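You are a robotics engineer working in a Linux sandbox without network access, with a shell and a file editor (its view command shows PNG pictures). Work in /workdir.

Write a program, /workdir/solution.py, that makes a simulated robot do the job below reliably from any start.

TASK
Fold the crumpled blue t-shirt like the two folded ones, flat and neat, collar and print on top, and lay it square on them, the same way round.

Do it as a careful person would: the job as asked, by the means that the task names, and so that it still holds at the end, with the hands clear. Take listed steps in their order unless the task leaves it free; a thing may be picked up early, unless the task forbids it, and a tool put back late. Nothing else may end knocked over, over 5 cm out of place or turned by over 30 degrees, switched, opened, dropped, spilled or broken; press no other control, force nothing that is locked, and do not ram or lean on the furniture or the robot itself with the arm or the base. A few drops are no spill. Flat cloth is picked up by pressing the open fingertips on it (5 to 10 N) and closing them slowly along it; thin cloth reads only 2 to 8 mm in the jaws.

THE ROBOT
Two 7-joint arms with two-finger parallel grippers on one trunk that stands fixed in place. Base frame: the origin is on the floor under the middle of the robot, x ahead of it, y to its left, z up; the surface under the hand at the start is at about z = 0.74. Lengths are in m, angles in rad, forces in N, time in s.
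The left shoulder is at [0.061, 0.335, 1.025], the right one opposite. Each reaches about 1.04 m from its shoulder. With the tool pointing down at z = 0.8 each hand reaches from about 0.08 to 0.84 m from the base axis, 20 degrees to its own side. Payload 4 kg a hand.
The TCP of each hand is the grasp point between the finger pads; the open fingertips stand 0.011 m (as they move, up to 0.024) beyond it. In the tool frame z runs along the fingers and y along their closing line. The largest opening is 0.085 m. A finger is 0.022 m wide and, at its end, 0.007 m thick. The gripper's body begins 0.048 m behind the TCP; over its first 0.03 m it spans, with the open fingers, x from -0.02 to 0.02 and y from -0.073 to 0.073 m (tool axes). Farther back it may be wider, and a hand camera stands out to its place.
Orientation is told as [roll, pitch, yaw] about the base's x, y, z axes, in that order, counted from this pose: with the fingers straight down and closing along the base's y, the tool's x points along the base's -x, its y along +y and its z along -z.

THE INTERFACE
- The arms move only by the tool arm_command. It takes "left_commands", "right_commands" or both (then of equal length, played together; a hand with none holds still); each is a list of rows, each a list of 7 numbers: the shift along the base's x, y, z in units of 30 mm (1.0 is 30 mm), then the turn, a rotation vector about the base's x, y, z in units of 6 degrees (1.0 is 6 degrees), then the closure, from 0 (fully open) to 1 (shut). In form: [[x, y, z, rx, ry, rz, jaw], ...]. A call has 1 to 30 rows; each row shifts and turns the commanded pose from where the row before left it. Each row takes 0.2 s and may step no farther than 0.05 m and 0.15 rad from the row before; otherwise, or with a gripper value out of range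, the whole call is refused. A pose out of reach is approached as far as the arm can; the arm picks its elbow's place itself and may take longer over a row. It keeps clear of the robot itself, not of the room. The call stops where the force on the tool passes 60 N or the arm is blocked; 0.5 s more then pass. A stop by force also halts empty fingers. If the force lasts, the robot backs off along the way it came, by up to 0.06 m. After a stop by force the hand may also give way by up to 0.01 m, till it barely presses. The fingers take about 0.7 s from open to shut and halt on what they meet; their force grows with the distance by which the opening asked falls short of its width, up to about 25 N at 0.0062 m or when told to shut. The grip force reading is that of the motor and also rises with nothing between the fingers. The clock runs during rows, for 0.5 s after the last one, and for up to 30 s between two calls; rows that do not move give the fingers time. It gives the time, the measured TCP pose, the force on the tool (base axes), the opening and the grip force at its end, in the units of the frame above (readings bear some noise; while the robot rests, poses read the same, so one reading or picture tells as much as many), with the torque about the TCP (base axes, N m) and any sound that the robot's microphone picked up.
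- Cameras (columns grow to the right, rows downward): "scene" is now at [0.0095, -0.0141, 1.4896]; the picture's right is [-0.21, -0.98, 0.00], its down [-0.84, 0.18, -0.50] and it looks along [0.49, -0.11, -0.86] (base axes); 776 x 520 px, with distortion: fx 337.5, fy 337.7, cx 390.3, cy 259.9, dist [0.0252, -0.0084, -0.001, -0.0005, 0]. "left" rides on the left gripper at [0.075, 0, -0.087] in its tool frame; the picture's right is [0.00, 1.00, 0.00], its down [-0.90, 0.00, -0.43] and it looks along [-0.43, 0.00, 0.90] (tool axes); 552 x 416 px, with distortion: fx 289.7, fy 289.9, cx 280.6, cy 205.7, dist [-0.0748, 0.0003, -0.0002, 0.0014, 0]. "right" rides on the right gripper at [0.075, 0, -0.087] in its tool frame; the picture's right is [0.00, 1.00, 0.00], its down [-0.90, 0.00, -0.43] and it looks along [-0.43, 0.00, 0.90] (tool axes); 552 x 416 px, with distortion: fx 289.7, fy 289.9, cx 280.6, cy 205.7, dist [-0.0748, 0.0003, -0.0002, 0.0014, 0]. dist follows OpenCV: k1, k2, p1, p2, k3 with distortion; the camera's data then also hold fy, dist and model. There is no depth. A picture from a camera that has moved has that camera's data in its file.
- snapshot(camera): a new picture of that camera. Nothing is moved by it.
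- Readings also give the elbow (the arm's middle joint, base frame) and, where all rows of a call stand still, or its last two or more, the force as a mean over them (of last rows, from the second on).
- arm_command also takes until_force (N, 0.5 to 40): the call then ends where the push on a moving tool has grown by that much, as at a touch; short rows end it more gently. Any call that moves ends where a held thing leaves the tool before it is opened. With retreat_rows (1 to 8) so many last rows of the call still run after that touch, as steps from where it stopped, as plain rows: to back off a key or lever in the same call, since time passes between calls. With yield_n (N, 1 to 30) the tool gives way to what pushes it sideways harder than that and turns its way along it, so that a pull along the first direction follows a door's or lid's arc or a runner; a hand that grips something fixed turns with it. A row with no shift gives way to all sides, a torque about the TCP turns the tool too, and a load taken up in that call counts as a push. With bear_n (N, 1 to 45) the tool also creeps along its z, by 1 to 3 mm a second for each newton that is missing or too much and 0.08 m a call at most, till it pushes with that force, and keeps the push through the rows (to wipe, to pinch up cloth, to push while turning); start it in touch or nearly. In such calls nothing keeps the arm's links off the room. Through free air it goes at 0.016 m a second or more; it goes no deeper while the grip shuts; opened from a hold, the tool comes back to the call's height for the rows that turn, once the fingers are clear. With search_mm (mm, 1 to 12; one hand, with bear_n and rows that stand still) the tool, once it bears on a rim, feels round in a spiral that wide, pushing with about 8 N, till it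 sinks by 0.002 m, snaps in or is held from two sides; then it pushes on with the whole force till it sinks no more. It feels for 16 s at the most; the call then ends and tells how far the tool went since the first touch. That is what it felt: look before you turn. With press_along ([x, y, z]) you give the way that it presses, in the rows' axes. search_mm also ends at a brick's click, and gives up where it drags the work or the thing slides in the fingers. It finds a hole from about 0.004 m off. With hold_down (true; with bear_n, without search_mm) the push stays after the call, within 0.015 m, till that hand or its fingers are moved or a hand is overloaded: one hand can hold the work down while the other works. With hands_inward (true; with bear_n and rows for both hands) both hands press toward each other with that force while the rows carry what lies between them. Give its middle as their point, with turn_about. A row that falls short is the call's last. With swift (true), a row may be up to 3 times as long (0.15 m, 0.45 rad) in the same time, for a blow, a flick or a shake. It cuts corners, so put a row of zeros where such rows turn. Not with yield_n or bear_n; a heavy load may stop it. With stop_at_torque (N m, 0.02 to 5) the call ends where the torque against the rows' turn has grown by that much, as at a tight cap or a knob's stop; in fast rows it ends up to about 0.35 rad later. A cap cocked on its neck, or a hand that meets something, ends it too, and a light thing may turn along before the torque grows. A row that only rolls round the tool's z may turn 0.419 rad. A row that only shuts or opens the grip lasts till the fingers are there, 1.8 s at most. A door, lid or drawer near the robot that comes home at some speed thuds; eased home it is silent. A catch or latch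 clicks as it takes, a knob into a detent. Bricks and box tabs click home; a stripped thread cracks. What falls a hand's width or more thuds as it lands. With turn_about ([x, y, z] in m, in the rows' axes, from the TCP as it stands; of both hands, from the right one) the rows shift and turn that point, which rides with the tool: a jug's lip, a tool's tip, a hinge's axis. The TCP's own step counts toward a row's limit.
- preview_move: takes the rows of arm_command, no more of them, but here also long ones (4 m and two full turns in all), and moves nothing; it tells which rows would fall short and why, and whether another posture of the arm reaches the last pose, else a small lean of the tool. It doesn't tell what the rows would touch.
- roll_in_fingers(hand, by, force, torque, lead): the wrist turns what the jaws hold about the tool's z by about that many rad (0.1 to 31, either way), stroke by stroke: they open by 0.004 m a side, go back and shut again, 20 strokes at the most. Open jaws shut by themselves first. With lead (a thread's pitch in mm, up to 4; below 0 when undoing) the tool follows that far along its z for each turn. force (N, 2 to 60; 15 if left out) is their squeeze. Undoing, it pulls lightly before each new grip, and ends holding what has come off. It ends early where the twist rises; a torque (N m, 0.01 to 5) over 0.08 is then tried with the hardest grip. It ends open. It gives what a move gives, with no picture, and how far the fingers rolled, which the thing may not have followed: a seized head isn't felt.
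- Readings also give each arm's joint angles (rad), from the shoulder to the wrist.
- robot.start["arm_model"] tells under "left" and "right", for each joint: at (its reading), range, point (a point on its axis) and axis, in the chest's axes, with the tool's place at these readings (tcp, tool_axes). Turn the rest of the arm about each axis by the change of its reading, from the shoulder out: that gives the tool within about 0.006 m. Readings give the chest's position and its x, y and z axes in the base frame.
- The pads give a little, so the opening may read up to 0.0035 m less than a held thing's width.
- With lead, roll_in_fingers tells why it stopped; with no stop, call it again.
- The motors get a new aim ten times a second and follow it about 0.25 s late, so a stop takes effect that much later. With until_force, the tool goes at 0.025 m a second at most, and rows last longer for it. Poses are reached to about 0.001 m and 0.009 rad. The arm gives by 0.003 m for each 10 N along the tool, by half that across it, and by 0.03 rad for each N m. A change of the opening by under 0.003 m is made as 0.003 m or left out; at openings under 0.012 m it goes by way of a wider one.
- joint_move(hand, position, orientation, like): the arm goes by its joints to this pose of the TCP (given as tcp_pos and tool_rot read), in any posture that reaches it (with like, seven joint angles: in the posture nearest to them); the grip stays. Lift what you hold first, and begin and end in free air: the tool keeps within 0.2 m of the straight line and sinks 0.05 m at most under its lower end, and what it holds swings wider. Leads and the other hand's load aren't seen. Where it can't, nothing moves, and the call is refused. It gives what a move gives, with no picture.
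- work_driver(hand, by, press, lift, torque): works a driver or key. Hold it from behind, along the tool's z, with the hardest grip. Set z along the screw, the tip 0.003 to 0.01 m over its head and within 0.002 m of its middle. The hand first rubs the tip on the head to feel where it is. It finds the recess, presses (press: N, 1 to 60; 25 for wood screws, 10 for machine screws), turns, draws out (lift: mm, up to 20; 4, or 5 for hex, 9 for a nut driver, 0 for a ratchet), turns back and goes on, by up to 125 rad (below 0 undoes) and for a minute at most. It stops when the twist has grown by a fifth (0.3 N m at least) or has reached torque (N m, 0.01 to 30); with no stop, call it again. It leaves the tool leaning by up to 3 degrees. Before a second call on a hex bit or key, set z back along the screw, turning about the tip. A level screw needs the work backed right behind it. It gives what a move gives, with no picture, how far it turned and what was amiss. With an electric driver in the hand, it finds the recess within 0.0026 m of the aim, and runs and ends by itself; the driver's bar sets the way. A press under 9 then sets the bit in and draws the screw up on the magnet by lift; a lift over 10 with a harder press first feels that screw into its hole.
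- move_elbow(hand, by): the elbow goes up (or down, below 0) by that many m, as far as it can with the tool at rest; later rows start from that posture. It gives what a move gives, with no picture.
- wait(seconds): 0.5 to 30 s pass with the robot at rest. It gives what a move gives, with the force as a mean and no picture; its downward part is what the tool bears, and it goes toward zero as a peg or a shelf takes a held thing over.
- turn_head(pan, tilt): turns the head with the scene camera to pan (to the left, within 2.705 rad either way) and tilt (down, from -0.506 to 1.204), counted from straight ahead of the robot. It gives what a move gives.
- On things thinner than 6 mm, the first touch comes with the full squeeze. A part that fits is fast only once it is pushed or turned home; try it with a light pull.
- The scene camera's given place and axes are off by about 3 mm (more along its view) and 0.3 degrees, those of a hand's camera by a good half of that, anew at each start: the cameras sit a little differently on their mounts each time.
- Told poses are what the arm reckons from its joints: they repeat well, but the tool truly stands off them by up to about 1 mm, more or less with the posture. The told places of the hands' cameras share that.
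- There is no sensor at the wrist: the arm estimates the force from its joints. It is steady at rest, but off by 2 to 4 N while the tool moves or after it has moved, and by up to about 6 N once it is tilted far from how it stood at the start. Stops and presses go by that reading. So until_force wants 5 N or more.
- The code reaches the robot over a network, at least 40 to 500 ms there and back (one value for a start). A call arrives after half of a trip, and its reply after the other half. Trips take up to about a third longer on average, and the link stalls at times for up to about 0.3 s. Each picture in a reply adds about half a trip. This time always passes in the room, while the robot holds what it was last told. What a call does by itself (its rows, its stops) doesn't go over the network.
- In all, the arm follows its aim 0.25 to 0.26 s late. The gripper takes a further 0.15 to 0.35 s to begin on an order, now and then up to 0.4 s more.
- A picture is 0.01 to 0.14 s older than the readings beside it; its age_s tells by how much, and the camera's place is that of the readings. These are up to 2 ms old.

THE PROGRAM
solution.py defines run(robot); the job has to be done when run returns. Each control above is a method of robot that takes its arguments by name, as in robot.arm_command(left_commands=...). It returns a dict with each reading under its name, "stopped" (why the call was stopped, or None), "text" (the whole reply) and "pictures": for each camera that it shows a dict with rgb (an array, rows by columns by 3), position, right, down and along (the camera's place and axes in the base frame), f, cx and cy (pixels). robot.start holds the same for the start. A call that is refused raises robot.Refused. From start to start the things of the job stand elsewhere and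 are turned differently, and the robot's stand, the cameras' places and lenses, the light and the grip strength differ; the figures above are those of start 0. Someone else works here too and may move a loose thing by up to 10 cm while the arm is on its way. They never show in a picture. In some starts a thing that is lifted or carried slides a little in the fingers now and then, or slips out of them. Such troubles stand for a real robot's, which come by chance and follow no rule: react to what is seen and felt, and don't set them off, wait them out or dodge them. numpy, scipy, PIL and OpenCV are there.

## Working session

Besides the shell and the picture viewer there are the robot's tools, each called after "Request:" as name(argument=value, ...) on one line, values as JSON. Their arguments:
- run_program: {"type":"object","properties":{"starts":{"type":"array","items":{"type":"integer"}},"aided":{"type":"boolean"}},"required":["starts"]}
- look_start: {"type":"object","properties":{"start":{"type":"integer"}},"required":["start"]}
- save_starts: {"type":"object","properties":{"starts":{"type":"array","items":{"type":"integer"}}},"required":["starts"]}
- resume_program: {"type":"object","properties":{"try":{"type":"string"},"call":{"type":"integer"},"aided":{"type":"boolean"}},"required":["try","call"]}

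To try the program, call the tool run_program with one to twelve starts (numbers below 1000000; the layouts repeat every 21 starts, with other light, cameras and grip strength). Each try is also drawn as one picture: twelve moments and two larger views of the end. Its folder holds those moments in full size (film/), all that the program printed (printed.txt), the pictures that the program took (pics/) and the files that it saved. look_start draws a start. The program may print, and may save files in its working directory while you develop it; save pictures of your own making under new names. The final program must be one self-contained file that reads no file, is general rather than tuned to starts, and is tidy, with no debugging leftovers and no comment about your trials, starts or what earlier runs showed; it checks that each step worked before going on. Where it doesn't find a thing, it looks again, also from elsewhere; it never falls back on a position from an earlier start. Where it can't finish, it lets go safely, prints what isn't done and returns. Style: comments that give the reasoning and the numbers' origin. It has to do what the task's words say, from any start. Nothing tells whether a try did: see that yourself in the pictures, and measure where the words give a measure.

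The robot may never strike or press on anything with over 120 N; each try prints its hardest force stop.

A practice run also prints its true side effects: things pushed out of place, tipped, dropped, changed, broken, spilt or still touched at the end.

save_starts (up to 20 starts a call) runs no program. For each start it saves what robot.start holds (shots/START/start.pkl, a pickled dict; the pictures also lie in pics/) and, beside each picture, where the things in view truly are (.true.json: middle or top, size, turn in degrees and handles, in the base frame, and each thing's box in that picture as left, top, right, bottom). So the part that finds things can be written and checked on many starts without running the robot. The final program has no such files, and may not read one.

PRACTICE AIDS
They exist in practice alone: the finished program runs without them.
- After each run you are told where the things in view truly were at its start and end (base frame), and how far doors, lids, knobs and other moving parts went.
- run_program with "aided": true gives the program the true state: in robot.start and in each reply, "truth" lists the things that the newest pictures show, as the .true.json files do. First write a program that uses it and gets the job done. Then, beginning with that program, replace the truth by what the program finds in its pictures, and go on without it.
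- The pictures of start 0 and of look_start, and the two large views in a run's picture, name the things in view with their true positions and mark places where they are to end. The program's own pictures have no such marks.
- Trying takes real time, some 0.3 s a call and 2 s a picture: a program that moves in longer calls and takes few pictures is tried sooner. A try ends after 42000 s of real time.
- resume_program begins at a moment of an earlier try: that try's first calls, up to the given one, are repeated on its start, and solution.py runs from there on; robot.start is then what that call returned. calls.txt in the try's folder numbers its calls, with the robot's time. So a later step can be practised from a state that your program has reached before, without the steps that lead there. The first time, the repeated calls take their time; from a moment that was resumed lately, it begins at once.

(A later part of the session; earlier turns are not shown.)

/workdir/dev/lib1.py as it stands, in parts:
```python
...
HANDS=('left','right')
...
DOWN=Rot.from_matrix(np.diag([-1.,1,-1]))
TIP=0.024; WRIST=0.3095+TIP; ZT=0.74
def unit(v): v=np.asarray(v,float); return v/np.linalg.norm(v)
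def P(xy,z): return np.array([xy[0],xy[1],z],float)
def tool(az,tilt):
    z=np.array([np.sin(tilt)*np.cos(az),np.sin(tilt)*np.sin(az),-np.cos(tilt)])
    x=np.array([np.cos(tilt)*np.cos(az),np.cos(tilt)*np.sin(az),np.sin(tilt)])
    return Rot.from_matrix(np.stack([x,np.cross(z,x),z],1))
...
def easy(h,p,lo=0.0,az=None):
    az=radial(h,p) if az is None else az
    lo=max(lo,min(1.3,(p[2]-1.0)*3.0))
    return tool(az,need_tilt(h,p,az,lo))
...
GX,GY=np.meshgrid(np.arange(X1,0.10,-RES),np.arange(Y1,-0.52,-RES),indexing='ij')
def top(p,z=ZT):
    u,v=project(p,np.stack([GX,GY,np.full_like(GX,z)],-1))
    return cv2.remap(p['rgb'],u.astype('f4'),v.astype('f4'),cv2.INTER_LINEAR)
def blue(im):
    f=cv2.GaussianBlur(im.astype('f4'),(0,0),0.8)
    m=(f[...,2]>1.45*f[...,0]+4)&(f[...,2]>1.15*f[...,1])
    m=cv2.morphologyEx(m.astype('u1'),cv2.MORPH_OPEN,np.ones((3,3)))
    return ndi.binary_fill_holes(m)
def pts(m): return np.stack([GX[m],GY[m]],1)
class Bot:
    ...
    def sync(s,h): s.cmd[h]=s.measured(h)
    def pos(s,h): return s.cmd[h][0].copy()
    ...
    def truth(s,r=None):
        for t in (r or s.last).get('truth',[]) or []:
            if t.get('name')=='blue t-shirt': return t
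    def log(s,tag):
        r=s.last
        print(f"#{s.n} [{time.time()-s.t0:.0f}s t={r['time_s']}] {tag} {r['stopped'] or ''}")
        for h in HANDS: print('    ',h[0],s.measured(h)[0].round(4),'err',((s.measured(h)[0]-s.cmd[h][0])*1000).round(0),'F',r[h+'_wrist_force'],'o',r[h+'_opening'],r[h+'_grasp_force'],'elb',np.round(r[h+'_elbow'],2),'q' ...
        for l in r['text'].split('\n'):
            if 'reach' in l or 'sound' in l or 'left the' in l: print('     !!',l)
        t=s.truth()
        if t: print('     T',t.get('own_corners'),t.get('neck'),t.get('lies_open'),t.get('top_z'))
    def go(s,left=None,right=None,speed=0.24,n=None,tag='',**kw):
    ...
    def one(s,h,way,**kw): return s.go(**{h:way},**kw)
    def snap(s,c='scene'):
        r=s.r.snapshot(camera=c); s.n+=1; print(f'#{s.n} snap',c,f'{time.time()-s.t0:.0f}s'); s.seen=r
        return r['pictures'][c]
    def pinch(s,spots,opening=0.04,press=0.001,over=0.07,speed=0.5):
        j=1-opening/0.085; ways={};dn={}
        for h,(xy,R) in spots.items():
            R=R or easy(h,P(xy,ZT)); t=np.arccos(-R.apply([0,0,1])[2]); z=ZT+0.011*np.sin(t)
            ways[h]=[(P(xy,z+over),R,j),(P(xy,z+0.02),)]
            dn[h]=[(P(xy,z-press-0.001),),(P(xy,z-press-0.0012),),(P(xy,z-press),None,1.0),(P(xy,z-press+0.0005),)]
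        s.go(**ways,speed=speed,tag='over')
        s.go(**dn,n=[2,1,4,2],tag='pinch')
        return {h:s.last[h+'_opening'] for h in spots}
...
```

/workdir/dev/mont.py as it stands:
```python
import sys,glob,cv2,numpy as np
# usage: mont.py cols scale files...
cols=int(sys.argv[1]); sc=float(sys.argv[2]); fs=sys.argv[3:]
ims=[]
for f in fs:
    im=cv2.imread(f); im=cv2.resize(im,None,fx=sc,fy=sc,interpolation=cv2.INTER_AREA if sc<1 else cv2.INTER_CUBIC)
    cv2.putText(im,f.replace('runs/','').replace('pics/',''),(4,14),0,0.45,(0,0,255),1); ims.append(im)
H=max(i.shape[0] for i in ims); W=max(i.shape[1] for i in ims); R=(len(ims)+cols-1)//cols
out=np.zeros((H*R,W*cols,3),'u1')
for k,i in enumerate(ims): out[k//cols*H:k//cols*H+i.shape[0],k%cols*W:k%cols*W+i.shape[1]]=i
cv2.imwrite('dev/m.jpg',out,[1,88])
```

View /workdir/dev/m.jpg

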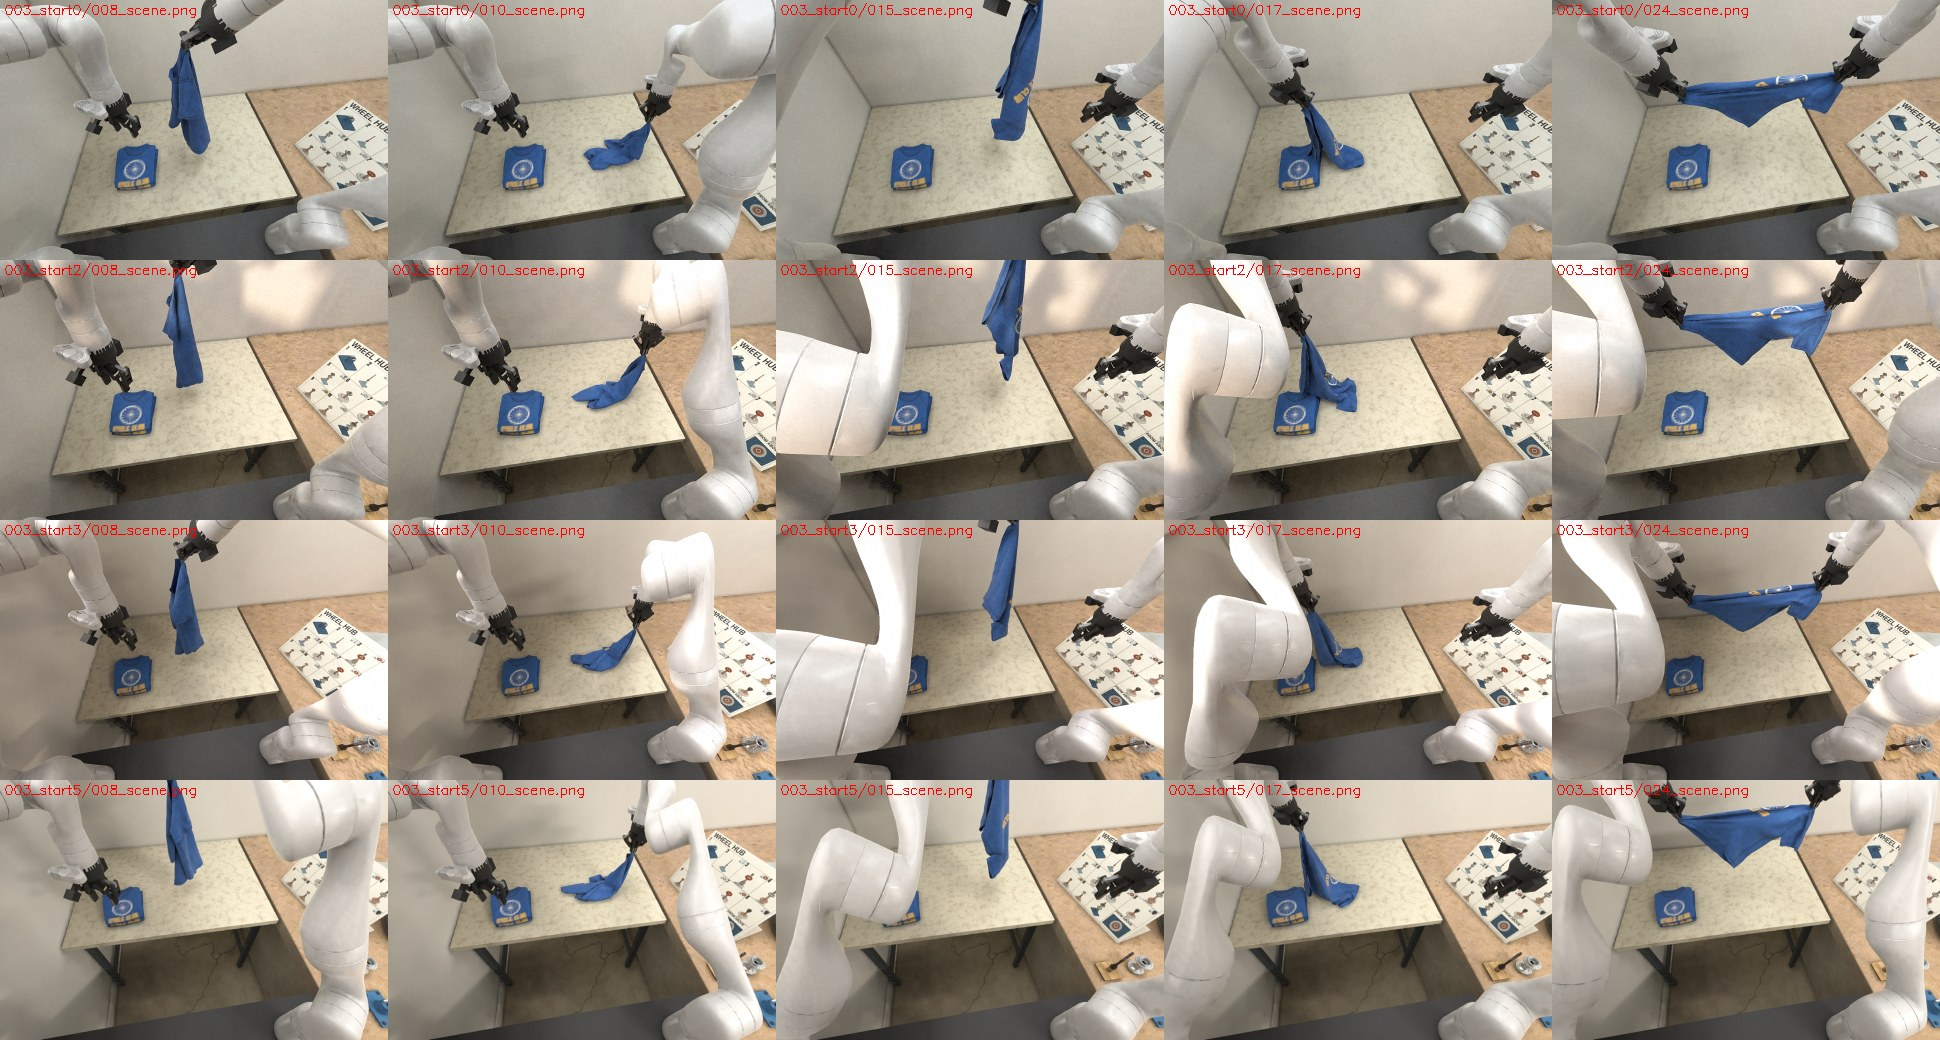

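```bash
cd /workdir; pkill -f top.log; kill %1 2>/dev/null; grep -h "stopped\|!!" runs/003_start*/printed.txt; python3 -c "
import pickle
for i in range(20):
    s=pickle.load(open(f'shots/{i}/start.pkl','rb')); print(i,s['left_joint angles'],s['left_elbow'],s['right_joint angles'],s['left_tool_rot'],s['head pan, tilt'])
"
cat dev/lib1.py > solution.py; cat >> solution.py <<'E'
def run(robot):
    b=Bot(robot)
    def jm(h,p,R,like):
        b.last=robot.joint_move(hand=h,position=[float(v) for v in p-R.apply([0,0,TIP])],orientation=[float(v) for v in (R*DOWN.inv()).as_euler('xyz')],like=like); b.sync(h); b.n+=1; b.log('jm '+h)
    jm('right',np.array([0.36,-0.48,1.05]),tool(0,0.2),[-0.6,0.1,-0.3,1.9,0,1.2,0])
    jm('left',np.array([0.36,0.24,1.05]),tool(0,0.2),[0.3,0.1,0,1.9,0,1.2,0])
    for pan,tilt in ((1.2,0.3),(0.5,0.2),(-1.0,0.5),(-0.15,0.9)):
        r=robot.turn_head(pan=pan,tilt=tilt); print(list(r['pictures']),r['time_s']); b.snap()
    h='right'; xy=(0.62,-0.42); j=1-0.04/0.085
    b.one(h,[(P(xy,0.8),tool(0,0),j),(P(xy,0.76),)],speed=0.6)
    def raw(rows,tag,**kw):
        t=b.last['time_s']; b.last=robot.arm_command(right_commands=rows,**kw); print(tag,round(b.last['time_s']-t,2),b.last['right_opening'],b.last['right_grasp_force'],b.last['right_wrist_force'],b.last['right_tcp_pos'],b.last['stopped'])
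    r=lambda dz,jj:[0,0,dz/0.03,0,0,0,jj]
    raw([r(0,j)],'still')
    raw([r(-0.011,j),r(-0.011,j)],'down')
    raw([r(0,j)],'still')
    raw([r(0,1)],'shut1'); raw([r(0,1)],'still'); raw([r(0,j)],'open')
    for d in (0.0005,0.001,0.002):
        raw([r(d,0.68),r(-d,0.85),r(d,1),r(-d,1)],f'shut {d}'); raw([r(0,1)],'still'); raw([r(0,j)],'open')
    raw([r(0,0.7),r(0,1)],'shut2'); raw([r(0,1)],'still'); raw([r(0,j)],'open')
    raw([r(0.02,j)],'up')
    for p in ((0.5,-0.3,0.9),(0.5,0.0,0.9),(0.75,-0.2,1.2),(0.36,-0.48,1.05)):
        b.sync(h); b.one(h,[(p,'e')],speed=0.7)
    h='left'
    for p in ((0.5,0,0.9),(0.5,-0.3,0.9),(0.5,-0.1,1.25),(0.8,-0.05,0.85),(0.6,0.3,0.9),(0.8,0.3,0.9),(0.36,0.24,1.05)):
        b.one(h,[(p,'e')],speed=0.7)
    b.snap()
E
```

```text
#1 [4s t=2.5] go turn rows=12 stopped in row 3 (left hand): the arm was blocked (upper arm on something outside); the commanded pose is now the measured one
#1 [4s t=2.6] go turn rows=12 stopped in row 3 (left hand): the arm was blocked (upper arm on something outside); the commanded pose is now the measured one
#1 [4s t=1.8] go turn rows=12 stopped in row 3 (left hand): the arm was blocked (upper arm on something outside); the commanded pose is now the measured one
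#1 [5s t=2.2] go turn rows=12 stopped in row 3 (left hand): the arm was blocked (upper arm on something outside); the commanded pose is now the measured one
0 [0.187, 0.415, -0.532, 1.435, 0.211, 1.349, 2.414] [0.2249, 0.3049, 1.4112] [-0.559, 0.583, -1.264, 1.48, 0.553, 1.48, 2.436] [0.0, 0.0, 0.0] [-0.211, 1.042]
1 [0.11, 0.384, -0.576, 1.477, 0.211, 1.344, 2.443] [0.214, 0.3199, 1.4161] [0.513, 0.438, 0.944, 1.545, -0.36, 1.34, -2.676] [0.0, 0.0, 0.0] [-0.466, 0.99]
2 [0.284, 0.374, -0.389, 1.312, 0.14, 1.484, 2.48] [0.2071, 0.2928, 1.4172] [-0.569, 0.593, -1.222, 1.569, 0.562, 1.381, 2.433] [0.0, 0.0, 0.0] [-0.206, 0.918]
3 [0.262, 0.349, -0.389, 1.295, 0.129, 1.522, 2.506] [0.1978, 0.2991, 1.421] [-0.726, 0.527, -1.377, 1.447, 0.517, 1.581, 2.525] [0.0, 0.0, 0.0] [-0.272, 0.792]
4 [0.257, 0.368, -0.428, 1.283, 0.15, 1.52, 2.477] [0.2061, 0.298, 1.4181] [-0.663, 0.333, -1.312, 1.562, 0.325, 1.492, 2.48] [-0.002, -0.002, -0.002] [-0.164, 0.918]
5 [0.028, 0.457, -0.449, 1.393, 0.197, 1.335, 2.66] [0.2441, 0.3311, 1.4029] [-0.712, 0.665, -1.457, 1.583, 0.663, 1.489, 2.361] [0.0, 0.0, 0.0] [-0.157, 0.848]
6 [-0.094, 0.555, -0.778, 1.309, 0.382, 1.426, 2.484] [0.2768, 0.3579, 1.3848] [-0.719, 0.487, -1.335, 1.407, 0.473, 1.606, 2.576] [-0.002, 0.0, -0.001] [-0.377, 1.054]
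7 [0.272, 0.379, -0.419, 1.281, 0.152, 1.513, 2.468] [0.2092, 0.295, 1.4169] [-0.525, 0.51, -1.155, 1.433, 0.463, 1.494, 2.525] [0.0, 0.0, 0.0] [-0.182, 0.944]
8 [0.079, 0.311, -0.532, 1.433, 0.157, 1.442, 2.527] [0.1859, 0.3262, 1.426] [-0.787, 0.632, -1.504, 1.567, 0.63, 1.534, 2.414] [0.0, 0.002, 0.003] [-0.016, 0.986]
9 [-0.01, 0.572, -0.712, 1.267, 0.367, 1.428, 2.47] [0.2853, 0.3392, 1.381] [-0.716, 0.571, -1.407, 1.484, 0.562, 1.555, 2.471] [0.0, -0.002, 0.002] [0.281, 0.885]
10 [-0.03, 0.546, -0.698, 1.276, 0.344, 1.438, 2.503] [0.2749, 0.343, 1.386] [-0.571, 0.363, -1.276, 1.52, 0.347, 1.515, 2.438] [0.0, -0.002, 0.0] [-0.058, 1.042]
11 [0.133, 0.347, -0.532, 1.37, 0.173, 1.47, 2.487] [0.1999, 0.318, 1.422] [-0.721, 0.513, -1.36, 1.431, 0.501, 1.59, 2.543] [-0.002, 0.0, -0.002] [-0.354, 1.004]
12 [0.269, 0.37, -0.414, 1.267, 0.145, 1.536, 2.478] [0.2061, 0.2959, 1.4179] [-0.578, 0.557, -1.169, 1.6, 0.524, 1.337, 2.478] [0.002, 0.002, 0.002] [-0.045, 0.986]
13 [-0.073, 0.527, -0.707, 1.311, 0.337, 1.424, 2.525] [0.2672, 0.3521, 1.3911] [-0.606, 0.686, -1.138, 1.414, 0.621, 1.429, 2.611] [0.0, 0.0, 0.002] [0.106, 1.175]
14 [0.234, 0.367, -0.459, 1.253, 0.159, 1.557, 2.473] [0.206, 0.301, 1.4189] [-0.459, 0.553, -1.114, 1.482, 0.499, 1.414, 2.468] [-0.001, 0.0, -0.002] [-0.506, 0.967]
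15 [-0.094, 0.532, -0.71, 1.379, 0.346, 1.356, 2.522] [0.2679, 0.3569, 1.3891] [-0.803, 0.675, -1.536, 1.621, 0.677, 1.508, 2.37] [0.0, 0.001, 0.0] [-0.278, 0.995]
16 [-0.084, 0.298, -0.682, 1.503, 0.19, 1.407, 2.532] [0.1791, 0.3471, 1.4279] [-0.613, 0.597, -1.262, 1.592, 0.576, 1.381, 2.431] [0.002, 0.0, -0.002] [-0.171, 0.89]
17 [0.318, 0.412, -0.372, 1.396, 0.148, 1.363, 2.449] [0.22, 0.283, 1.4111] [-0.787, 0.604, -1.489, 1.538, 0.602, 1.55, 2.445] [0.002, 0.002, 0.0] [-0.246, 0.949]
18 [0.133, 0.597, -0.548, 1.255, 0.304, 1.37, 2.48] [0.2931, 0.3051, 1.375] [-0.637, 0.602, -1.285, 1.604, 0.585, 1.381, 2.428] [0.0, 0.0, 0.0] [-0.627, 1.168]
19 [-0.049, 0.435, -0.506, 1.419, 0.211, 1.342, 2.676] [0.2339, 0.3451, 1.4079] [-0.649, 0.497, -1.288, 1.395, 0.478, 1.593, 2.552] [0.0, 0.0, 0.0] [-0.396, 0.904]
```

Request:
run_program(starts=[0,4])

```text
start 0: the program ran to its end; ended at 81 s after 42 calls; force stops 0; side effects: none; picture: runs/004_start0/film.png
truly, at the start (base frame, m): blue t-shirt middle [0.405, -0.12, 0.765], its own corners (two of the hem, then the upper outer ends) [[0.338, -0.109, 0.742], [0.399, -0.144, 0.767], [0.397, -0.037, 0.741], [0.37, -0.192, 0.741]], the middle of its top edge [0.487, -0.061, 0.741], 21% lying open; folded blue t-shirt middle [0.44, 0.208, 0.771], turned -90.0 degrees; folded blue t-shirt middle [0.439, 0.199, 0.75], turned -92.0 degrees
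truly, at the end (base frame, m): blue t-shirt middle [0.405, -0.12, 0.765], its own corners (two of the hem, then the upper outer ends) [[0.338, -0.109, 0.742], [0.399, -0.144, 0.767], [0.397, -0.037, 0.741], [0.37, -0.192, 0.741]], the middle of its top edge [0.487, -0.061, 0.741], 21% lying open; folded blue t-shirt middle [0.44, 0.208, 0.771], turned -90.0 degrees; folded blue t-shirt middle [0.439, 0.199, 0.75], turned -92.0 degrees
.24   1.0498] err [-0.  0.  0.] F [0.2, 0.3, -0.4] o 0.085 0.0 elb [0.   0.34 1.44] q [ 0.  -0.1 -0.3  1.9  0.   1.2 -0.3]
     r [ 0.3618 -0.4818  1.0524] err [ 2. -2.  2.] F [1.1, 1.0, 0.1] o 0.0402 0.0 elb [ 0.04 -0.33  1.44] q [-0.2 -0.1  0.3  1.8  0.   1.2 -0. ]
#12 [164s t=67.8] go  rows=3 
     l [ 0.4997 -0.      0.8998] err [-0. -0. -0.] F [0.7, -0.1, 0.2] o 0.085 0.0 elb [0.31 0.23 1.34] q [ 0.4  0.7 -0.4  1.3  0.3  1.2 -0.2]
     r [ 0.3616 -0.4819  1.0524] err [ 2. -2.  2.] F [0.7, 1.9, 1.9] o 0.0402 0.0 elb [ 0.03 -0.33  1.44] q [-0.2 -0.1  0.3  1.8  0.   1.2 -0. ]
#13 [168s t=69.3] go  rows=3 
     l [ 0.4998 -0.2992  0.9   ] err [-0.  1.  0.] F [0.6, 0.5, 0.0] o 0.085 0.1 elb [0.3  0.07 1.25] q [ 0.8  1.  -0.4  0.7  0.4  1.1 -0.2]
     r [ 0.3616 -0.4819  1.0523] err [ 2. -2.  2.] F [0.3, 2.2, 0.7] o 0.0402 0.0 elb [ 0.03 -0.33  1.44] q [-0.2 -0.1  0.3  1.8  0.   1.2 -0. ]
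#14 [171s t=71.0] go  rows=3 
     l [ 0.4996 -0.0986  1.2494] err [-0.  1. -1.] F [2.5, 0.9, -1.1] o 0.085 0.1 elb [0.15 0.3  1.44] q [ 0.4  0.2 -0.5  1.2  0.2  1.  -0.1]
     r [ 0.3618 -0.4816  1.0521] err [ 2. -2.  2.] F [-1.3, 3.1, 2.8] o 0.0402 0.2 elb [ 0.04 -0.33  1.44] q [-0.2 -0.1  0.3  1.8  0.   1.2 -0. ]
#15 [176s t=72.9] go  rows=4 
     l [ 0.7996 -0.0515  0.8532] err [-0. -2.  3.] F [0.6, 0.3, 1.6] o 0.085 0.0 elb [0.41 0.19 1.22] q [ 0.4  1.1 -0.3  0.7  0.3  0.9 -0.1]
     r [ 0.3618 -0.4817  1.0522] err [ 2. -2.  2.] F [0.9, 0.9, 0.1] o 0.0402 0.0 elb [ 0.04 -0.33  1.45] q [-0.2 -0.1  0.3  1.8  0.   1.2 -0. ]
#16 [180s t=75.4] go  rows=4 
     l [0.5999 0.2992 0.9006] err [-0. -1.  1.] F [0.5, -0.7, -1.4] o 0.085 0.1 elb [0.32 0.36 1.36] q [-0.1  0.7 -0.3  1.3  0.2  1.2 -0.1]
     r [ 0.3618 -0.482   1.0521] err [ 2. -2.  2.] F [1.7, 1.6, 1.5] o 0.0402 0.0 elb [ 0.04 -0.33  1.45] q [-0.2 -0.1  0.3  1.8  0.   1.2 -0. ]
#17 [185s t=77.6] go  rows=2 
     l [0.8    0.3012 0.9013] err [-0.  1.  1.] F [0.4, 1.6, 0.7] o 0.085 0.0 elb [0.41 0.35 1.26] q [-0.   1.  -0.2  0.7  0.2  1.2 -0.1]
     r [ 0.3619 -0.4819  1.0521] err [ 2. -2.  2.] F [0.0, 0.2, 0.4] o 0.0402 0.1 elb [ 0.04 -0.33  1.44] q [-0.2 -0.1  0.3  1.8  0.   1.2 -0. ]
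#18 [191s t=79.9] go  rows=4 
     l [0.3582 0.2414 1.0498] err [-2.  1. -0.] F [-1.2, -0.6, -0.9] o 0.085 0.0 elb [0.01 0.33 1.44] q [-0.2 -0.1 -0.4  1.9 -0.1  1.2  0.1]
     r [ 0.3619 -0.4817  1.0521] err [ 2. -2.  2.] F [1.7, 0.5, -0.4] o 0.0402 0.1 elb [ 0.04 -0.33  1.44] q [-0.2 -0.1  0.3  1.8  0.   1.2 -0. ]
#19 snap scene 193s

start 4: the program ran to its end; ended at 82 s after 42 calls; force stops 0; side effects: none; picture: runs/004_start4/film.png
truly, at the start (base frame, m): blue t-shirt middle [0.563, -0.118, 0.765], its own corners (two of the hem, then the upper outer ends) [[0.497, -0.128, 0.742], [0.565, -0.143, 0.767], [0.53, -0.041, 0.741], [0.552, -0.197, 0.741]], the middle of its top edge [0.624, -0.037, 0.741], 21% lying open; folded blue t-shirt middle [0.715, 0.195, 0.771], turned -109.0 degrees; folded blue t-shirt middle [0.71, 0.19, 0.75], turned -112.0 degrees
truly, at the end (base frame, m): blue t-shirt middle [0.563, -0.118, 0.765], its own corners (two of the hem, then the upper outer ends) [[0.497, -0.128, 0.742], [0.565, -0.143, 0.767], [0.53, -0.041, 0.741], [0.552, -0.197, 0.741]], the middle of its top edge [0.624, -0.037, 0.741], 21% lying open; hub axle middle [0.125, -0.58, 0.833], turned 180.0 degrees; axle block middle [0.125, -0.58, 0.764], turned 180.0 degrees; hub shell middle [0.12, -0.69, 0.783], turned 180.0 degrees
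[-0. -0.  0.] F [0.8, -1.0, 0.2] o 0.0853 0.1 elb [0.   0.34 1.44] q [ 0.1 -0.1 -0.2  1.9  0.   1.2 -0.3]
     r [ 0.3607 -0.4825  1.051 ] err [ 1. -2.  1.] F [-0.5, 0.4, -0.6] o 0.04 0.0 elb [ 0.04 -0.33  1.44] q [-0.2 -0.1  0.3  1.8  0.   1.2  0. ]
#12 [156s t=68.0] go  rows=3 
     l [ 5.005e-01 -7.000e-04  9.007e-01] err [ 1. -1.  1.] F [0.8, 0.1, 0.7] o 0.0853 0.0 elb [0.31 0.22 1.35] q [ 0.4  0.7 -0.4  1.3  0.3  1.2 -0.2]
     r [ 0.3608 -0.4825  1.0509] err [ 1. -2.  1.] F [-0.2, -0.9, -1.3] o 0.04 0.1 elb [ 0.03 -0.33  1.45] q [-0.2 -0.1  0.3  1.8  0.   1.2 -0. ]
#13 [161s t=70.2] go  rows=3 
     l [ 0.5008 -0.3003  0.9004] err [ 1. -0.  0.] F [-1.0, 2.3, -0.8] o 0.0853 0.0 elb [0.3  0.07 1.25] q [ 0.8  1.  -0.4  0.7  0.4  1.1 -0.1]
     r [ 0.361 -0.482  1.051] err [ 1. -2.  1.] F [-0.3, -0.7, -1.0] o 0.04 0.1 elb [ 0.04 -0.33  1.44] q [-0.2 -0.1  0.3  1.8  0.   1.2 -0. ]
#14 [165s t=71.9] go  rows=3 
     l [ 0.5017 -0.0989  1.2484] err [ 2.  1. -2.] F [-1.2, 0.5, -0.9] o 0.0853 0.1 elb [0.14 0.3  1.44] q [ 0.4  0.2 -0.5  1.2  0.2  1.  -0.1]
     r [ 0.3611 -0.482   1.0508] err [ 1. -2.  1.] F [-0.2, -0.7, -0.4] o 0.04 0.1 elb [ 0.04 -0.33  1.44] q [-0.2 -0.1  0.3  1.8  0.   1.2  0. ]
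#15 [170s t=74.6] go  rows=4 
     l [ 0.7998 -0.0499  0.8506] err [-0.  0.  1.] F [-1.0, 1.5, 0.3] o 0.0853 0.1 elb [0.41 0.19 1.22] q [ 0.4  1.1 -0.2  0.7  0.3  0.9 -0.1]
     r [ 0.3607 -0.4821  1.0508] err [ 1. -2.  1.] F [-0.4, -1.0, -0.6] o 0.04 0.1 elb [ 0.03 -0.33  1.44] q [-0.2 -0.1  0.3  1.8  0.   1.2 -0. ]
#16 [175s t=77.0] go  rows=4 
     l [0.6003 0.2983 0.9008] err [ 0. -2.  1.] F [-1.9, 2.5, 2.0] o 0.0853 0.0 elb [0.32 0.35 1.36] q [-0.1  0.7 -0.2  1.3  0.1  1.2 -0.1]
     r [ 0.3607 -0.4822  1.0507] err [ 1. -2.  1.] F [-0.9, -0.7, -0.3] o 0.04 0.1 elb [ 0.04 -0.33  1.44] q [-0.2 -0.1  0.3  1.8  0.   1.2 -0. ]
#17 [181s t=79.2] go  rows=2 
     l [0.7995 0.3006 0.9003] err [-0.  1.  0.] F [0.0, 0.0, 0.2] o 0.0853 0.0 elb [0.41 0.34 1.26] q [-0.   1.  -0.2  0.7  0.2  1.2 -0.1]
     r [ 0.3608 -0.4821  1.0508] err [ 1. -2.  1.] F [-0.3, -0.6, -0.2] o 0.04 0.0 elb [ 0.04 -0.33  1.44] q [-0.2 -0.1  0.3  1.8  0.   1.2 -0. ]
#18 [185s t=81.3] go  rows=4 
     l [0.358  0.2414 1.0492] err [-2.  1. -1.] F [-0.5, 1.4, 0.6] o 0.0853 0.1 elb [0.01 0.33 1.44] q [-0.1 -0.1 -0.4  1.9 -0.1  1.2  0.1]
     r [ 0.3607 -0.482   1.0508] err [ 1. -2.  1.] F [0.0, -1.0, -0.2] o 0.04 0.2 elb [ 0.04 -0.33  1.44] q [-0.2 -0.1  0.3  1.8  0.   1.2 -0. ]
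#19 snap scene 187s
```

```bash
cd /workdir; head -62 runs/004_start0/printed.txt | grep -v "^     l"; grep -E "^(shut|open|still|down|up)" runs/004_start4/printed.txt; python3 dev/mont.py 3 0.8 runs/004_start0/pics/*scene.png
```

```text
#1 [20s t=6.2] jm right 
     r [ 0.3597 -0.4804  1.05  ] err [0. 0. 0.] F [2.6, 1.2, 2.4] o 0.085 0.0 elb [ 0.03 -0.32  1.44] q [-0.4 -0.1  0.1  1.9 -0.1  1.2  0.6]
#2 [40s t=15.2] jm left 
     r [ 0.3599 -0.4804  1.0499] err [ 0.  0. -0.] F [-0.4, 2.5, 0.7] o 0.085 0.0 elb [ 0.03 -0.32  1.44] q [-0.4 -0.1  0.1  1.9 -0.1  1.2  0.6]
[] 17.4
#3 snap scene 46s
[] 19.8
#4 snap scene 52s
[] 22.7
#5 snap scene 59s
[] 25.1
#6 snap scene 66s
#7 [71s t=28.4] go  rows=5 
     r [ 0.6203 -0.4198  0.7613] err [0. 0. 1.] F [0.1, -0.5, 1.9] o 0.0406 0.0 elb [ 0.38 -0.38  1.29] q [-0.1  0.9  0.1  1.4 -0.1  0.9  0.2]
still 1.8 0.0406 0.0 [0.5, -0.1, 2.5] [0.6205, -0.4189, 0.784] None
down 1.3 0.0406 0.0 [1.3, 0.9, 2.7] [0.6209, -0.4193, 0.7621] None
still 1.0 0.0406 0.0 [1.0, 1.1, 3.0] [0.6206, -0.4193, 0.7619] None
shut1 1.6 0.0 17.7 [4.1, 1.7, 5.2] [0.6211, -0.4191, 0.7635] None
still 1.3 0.0 18.3 [4.0, 1.8, 5.2] [0.6211, -0.4191, 0.7635] None
open 1.6 0.0402 0.1 [1.3, 1.0, 0.9] [0.6202, -0.4198, 0.7621] None
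shut 0.0005 2.8 0.0 19.8 [1.5, 1.8, 3.6] [0.6204, -0.4193, 0.7633] None
still 1.1 0.0 21.1 [1.3, 1.7, 3.8] [0.6205, -0.4193, 0.7633] None
open 1.4 0.0402 0.2 [1.4, 0.8, 0.5] [0.6205, -0.4191, 0.762] None
shut 0.001 1.6 0.0 20.6 [1.9, 0.0, 1.8] [0.6206, -0.4192, 0.7633] None
still 1.1 0.0 20.2 [2.1, 0.0, 2.1] [0.6206, -0.4192, 0.7633] None
open 1.8 0.0402 0.2 [2.3, 1.8, -0.6] [0.6205, -0.419, 0.7622] None
shut 0.002 1.6 0.0 19.7 [0.3, 0.3, 1.1] [0.6207, -0.4191, 0.7634] None
still 1.0 0.0 19.8 [0.4, 0.3, 1.7] [0.6207, -0.4191, 0.7634] None
open 1.8 0.0402 0.0 [2.5, 2.8, 2.5] [0.6203, -0.4195, 0.7618] None
shut2 2.0 0.0 20.2 [-0.6, 1.7, 5.1] [0.6208, -0.4198, 0.7634] None
still 1.1 0.0 20.1 [-0.6, 1.8, 5.1] [0.6208, -0.4198, 0.7634] None
open 1.6 0.0402 0.0 [1.3, -1.0, 2.3] [0.6205, -0.4198, 0.7617] None
up 1.0 0.0402 0.0 [2.4, 0.5, 0.0] [0.62, -0.4194, 0.7821] None
#8 [141s t=58.2] go  rows=2 
     r [ 0.5002 -0.3007  0.9001] err [ 0. -1.  0.] F [4.9, 0.0, 1.1] o 0.0402 0.0 elb [ 0.24 -0.32  1.41] q [ 0.1  0.4  0.1  1.7 -0.   1.   0. ]
#9 [146s t=60.5] go  rows=3 
     r [ 0.5012 -0.0019  0.8998] err [ 1. -2. -0.] F [-0.3, -0.6, 1.8] o 0.0402 0.0 elb [ 0.29 -0.19  1.35] q [ 0.6  0.7 -0.1  1.3  0.1  1.2 -0. ]
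#10 [153s t=63.1] go  rows=4 
     r [ 0.7494 -0.1958  1.1985] err [-1.  4. -1.] F [1.1, 1.9, 1.5] o 0.0402 0.1 elb [ 0.27 -0.3   1.39] q [ 0.2  0.5 -0.   0.8  0.   1.2  0. ]
#11 [159s t=66.0] go  rows=4 
     r [ 0.3618 -0.4818  1.0524] err [ 2. -2.  2.] F [1.1, 1.0, 0.1] o 0.0402 0.0 elb [ 0.04 -0.33  1.44] q [-0.2 -0.1  0.3  1.8  0.   1.2 -0. ]
#12 [164s t=67.8] go  rows=3 
     r [ 0.3616 -0.4819  1.0524] err [ 2. -2.  2.] F [0.7, 1.9, 1.9] o 0.0402 0.0 elb [ 0.03 -0.33  1.44] q [-0.2 -0.1  0.3  1.8  0.   1.2 -0. ]
#13 [168s t=69.3] go  rows=3 
     r [ 0.3616 -0.4819  1.0523] err [ 2. -2.  2.] F [0.3, 2.2, 0.7] o 0.0402 0.0 elb [ 0.03 -0.33  1.44] q [-0.2 -0.1  0.3  1.8  0.   1.2 -0. ]
#14 [171s t=71.0] go  rows=3 
     r [ 0.3618 -0.4816  1.0521] err [ 2. -2.  2.] F [-1.3, 3.1, 2.8] o 0.0402 0.2 elb [ 0.04 -0.33  1.44] q [-0.2 -0.1  0.3  1.8  0.   1.2 -0. ]
#15 [176s t=72.9] go  rows=4 
     r [ 0.3618 -0.4817  1.0522] err [ 2. -2.  2.] F [0.9, 0.9, 0.1] o 0.0402 0.0 elb [ 0.04 -0.33  1.45] q [-0.2 -0.1  0.3  1.8  0.   1.2 -0. ]
#16 [180s t=75.4] go  rows=4 
still 0.9 0.04 0.1 [0.1, 0.7, 0.2] [0.6202, -0.4195, 0.7838] None
down 1.2 0.0403 0.2 [-0.1, -0.5, 3.4] [0.6201, -0.4198, 0.7636] None
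still 0.9 0.0403 0.7 [0.0, -0.6, 3.4] [0.6201, -0.4198, 0.7636] None
shut1 1.7 0.0 24.7 [0.9, -0.6, 4.9] [0.6207, -0.4195, 0.7648] None
still 1.0 0.0 25.1 [0.8, -0.6, 5.1] [0.6207, -0.4195, 0.7648] None
open 2.1 0.04 0.1 [0.7, -0.5, -1.2] [0.6206, -0.4194, 0.7647] None
shut 0.0005 7.1 0.0 8.9 [-0.7, 0.7, 4.8] [0.6202, -0.4193, 0.7648] None
still 1.0 0.0 8.4 [-0.5, 0.7, 4.9] [0.6202, -0.4193, 0.7648] None
open 2.0 0.04 0.0 [0.6, 1.3, -1.3] [0.6203, -0.4192, 0.7648] None
shut 0.001 1.5 0.0 25.3 [0.7, 0.7, 3.5] [0.621, -0.4193, 0.7648] None
still 0.9 0.0 25.5 [0.6, 0.8, 3.4] [0.621, -0.4193, 0.7648] None
open 2.0 0.04 0.0 [0.4, -0.1, -1.4] [0.6209, -0.4193, 0.7647] None
shut 0.002 1.5 0.0 26.0 [0.9, -0.7, 3.1] [0.6208, -0.4195, 0.7648] None
still 1.0 0.0 25.7 [0.8, -0.6, 3.3] [0.6208, -0.4195, 0.7648] None
open 1.9 0.04 0.0 [1.0, -0.3, -2.0] [0.6206, -0.4195, 0.7647] None
shut2 1.8 0.0 25.4 [0.7, 0.1, -1.6] [0.6207, -0.4193, 0.7648] None
still 0.9 0.0 25.5 [0.7, 0.0, -1.7] [0.6206, -0.4194, 0.7648] None
open 1.5 0.04 0.1 [0.2, 0.0, -1.6] [0.6206, -0.4194, 0.7647] None
up 0.9 0.04 0.0 [0.4, 0.5, -1.1] [0.6195, -0.4194, 0.7818] None
```

View /workdir/dev/m.jpg

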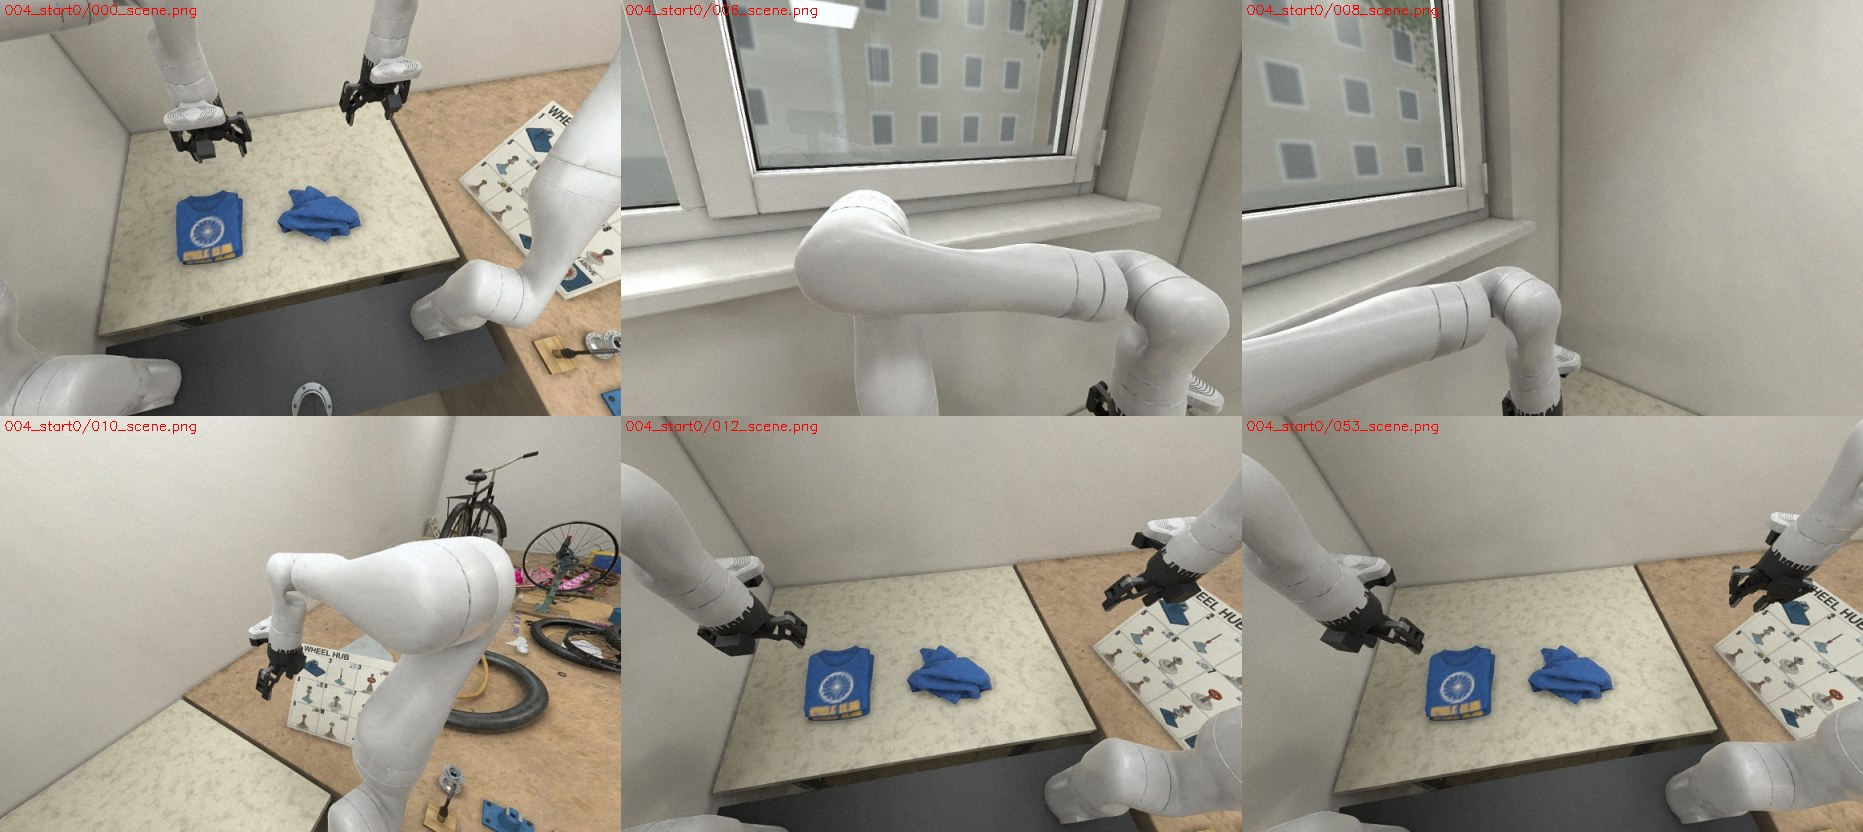

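```bash
cd /workdir; python3 - <<'E'
s=open('dev/lib1.py').read()
a=s.index("    def pinch(s,spots"); 
s=s[:a]+'''    def pinch(s,spots,opening=0.04,press=0.001,over=0.06,speed=0.6,pre=None,rows=4):
        j=1-opening/0.085; ways={};dn={}
        for h,(xy,R) in spots.items():
            R=R or easy(h,P(xy,ZT)); t=np.arccos(np.clip(-R.apply([0,0,1])[2],-1,1)); z=ZT+0.010*np.sin(t)-press
            ways[h]=[(P(xy,z+over),R,j),(P(xy,z+0.012),),(P(xy,z-0.001),),(P(xy,z-0.002),)]
            ways[h]+=[(P(xy,z-0.001*(k%2)+0.0002*k),None,j+(1-j)*(k+1)/rows) for k in range(rows)]+[(P(xy,z+0.001),),(P(xy,z-0.0002),)]
        s.go(**ways,n=[0,1,1,1]+[1]*rows+[1,1],speed=speed,tag='pinch')
        return {h:s.last[h+'_opening'] for h in spots}
    def jm(s,h,p,R,like):
        s.last=s.r.joint_move(hand=h,position=[float(v) for v in p-R.apply([0,0,TIP])],orientation=[float(v) for v in (R*DOWN.inv()).as_euler('xyz')],like=like); s.sync(h); s.n+=1; s.log('jm '+h)
PARK={'left':np.array([0.33,0.26,1.10]),'right':np.array([0.36,-0.45,1.08])}
def park(h): return (PARK[h],tool(0,0.25),0.5)
def other(h): return 'left' if h=='right' else 'right'
def turn_hands(b):
    b.jm('right',*park('right')[:2],[-0.6,0.1,-0.5,1.9,0,1.2,0])
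    b.jm('left',*park('left')[:2],[0.3,0.1,0,1.9,0,1.2,0])
def front_edge(pic,below):
    g=np.log(cv2.GaussianBlur(top(pic).astype('f4').mean(2),(0,0),1)+8)
    cols=np.abs(GY[0])<0.3
    d=np.median((g[:-4]-g[4:])[:,cols],axis=1); xs=GX[2:-2,0]
    i=np.nonzero((xs<below)&(d>0.15))[0][0]
    return xs[i+np.argmax(d[i:i+4])]
'''
open('dev/lib1.py','w').write(s)
import sys; sys.path.insert(0,'dev')
from lib1 import *
import json
for i in range(20):
    st=pickle.load(open(f'shots/{i}/start.pkl','rb')); print(i,round(front_edge(st['pictures']['scene'],0.7),3),end='; ')
E
cat dev/lib1.py > solution.py; cat >> solution.py <<'E'
def run(robot):
    b=Bot(robot); k=int(os.getcwd().split('start')[-1])
    pile=[t for t in robot.start['truth'] if t['name'].startswith('folded')][0]
    pc=np.array(pile['centre'][:2])
    def shirt(pic):
        m=blue(top(pic)); m&=np.hypot(GX-pc[0]-0.02,GY-pc[1]-0.005)>0.10
        lab,n=ndi.label(m); best=None
        for i in range(1,n+1):
            q=pts(lab==i)
            if np.linalg.norm(q.mean(0)-pc)>0.15 and (best is None or len(q)>len(best)): best=q
        return best
    q=shirt(robot.start['pictures']['scene']); c=q.mean(0); x0=front_edge(robot.start['pictures']['scene'],c[0])
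    turn_hands(b)
    robot.turn_head(pan=-0.2,tilt=0.85); b.n+=1
    xm=max(x0+0.17,0.45)
    T=b.truth(robot.start); nk=np.array(T['neck'][:2])
    g=nk+0.02*unit(nk-c)
    b.pinch({'right':(g,None)})
    b.one('right',[(b.pos('right')+[0,0,0.1],),((xm,-0.03,1.25),'e'),((xm,-0.04,1.24),),((xm,-0.12,1.14),'e'),((xm,-0.41,0.90),'e')],tag='hang',speed=0.4)
    q=shirt(b.snap()); tip=q[np.argmax(q[:,1])]; near=q[np.linalg.norm(q-tip,axis=1)<0.03].mean(0)
    print('tip',tip,near)
    b.pinch({'left':(near,None)})
    d=np.linalg.norm(b.pos('left')-b.pos('right')); print('chord',d)
    d=0.47; xa=max(x0+0.02,0.30)
    def both(x,z,d,y=-0.2): return ((x,y+d/2,z),'e'),((x,y-d/2,z),'e')
    def two(seq,**kw):
        w=[both(*a) for a in seq]; return b.go(left=[a[0] for a in w],right=[a[1] for a in w],**kw)
    two([(xa+0.03,1.12,d),(xa+0.04,1.04,d),(xa+0.37,0.80,d)],tag='diag',speed=0.3)
    b.snap()
    T=b.truth(b.seen); oc=np.array(T['own_corners'])[:,:2]; A=b.pos('left')[:2]
    i=int(np.argmax(np.linalg.norm(oc[:2]-A,axis=1))); B=oc[i]; cen=np.array(T['centre'][:2])
    b.one('right',[(b.pos('right')+[0,0,-0.03],),(b.pos('right')+[0,0,-0.032],None,0.45),(b.pos('right')+[0,0,-0.03],),(b.pos('right')+[0,0,-0.028],),(b.pos('right')+[-0.02,-0.02,0.08],)],n=[1,1,1,1,0],speed=0.5,tag='let go')
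    b.pinch({'right':(B+0.018*unit(cen-B),None)})
    d=0.27
    two([(xa+0.1,1.0,0.25),(xa+0.04,1.26,d)],tag='hem',speed=0.4)
    b.snap()
    if k%2:
        two([(xa+0.14,1.30,d),(xa+0.02,1.26,d),(xa+0.14,1.30,d),(xa+0.02,1.26,d)],tag='shake',speed=0.74)
        b.snap()
    xe=min(xa+0.52,x0+0.62,0.93)
    two([(xa+0.03,1.19,d),(xe-0.08,0.80,d),(xe,0.76,d)],tag='lay',speed=0.3)
    b.go(**{h:[(b.pos(h)+[0,0,0.001],None,0.45),(b.pos(h)+[0,0,0.002],),(b.pos(h)+[0,0,0.003],),(b.pos(h)+[0,0,0.08],),park(h)] for h in HANDS},n=[1,1,1,0,0],speed=0.6,tag='let go')
    b.snap()
    b.one('right',[((xe-0.3,-0.2,1.12),tool(0,0.44))],speed=0.6)
    b.snap('right')
E
```

```text
0 0.188; 1 0.2; 2 0.294; 3 0.29; 4 0.396; 5 0.496; 6 0.29; 7 0.296; 8 0.29; 9 0.246; 10 0.19; 11 0.2; 12 0.246; 13 0.298; 14 0.3; 15 0.196; 16 0.394; 17 0.288; 18 0.194; 19 0.394; 
```

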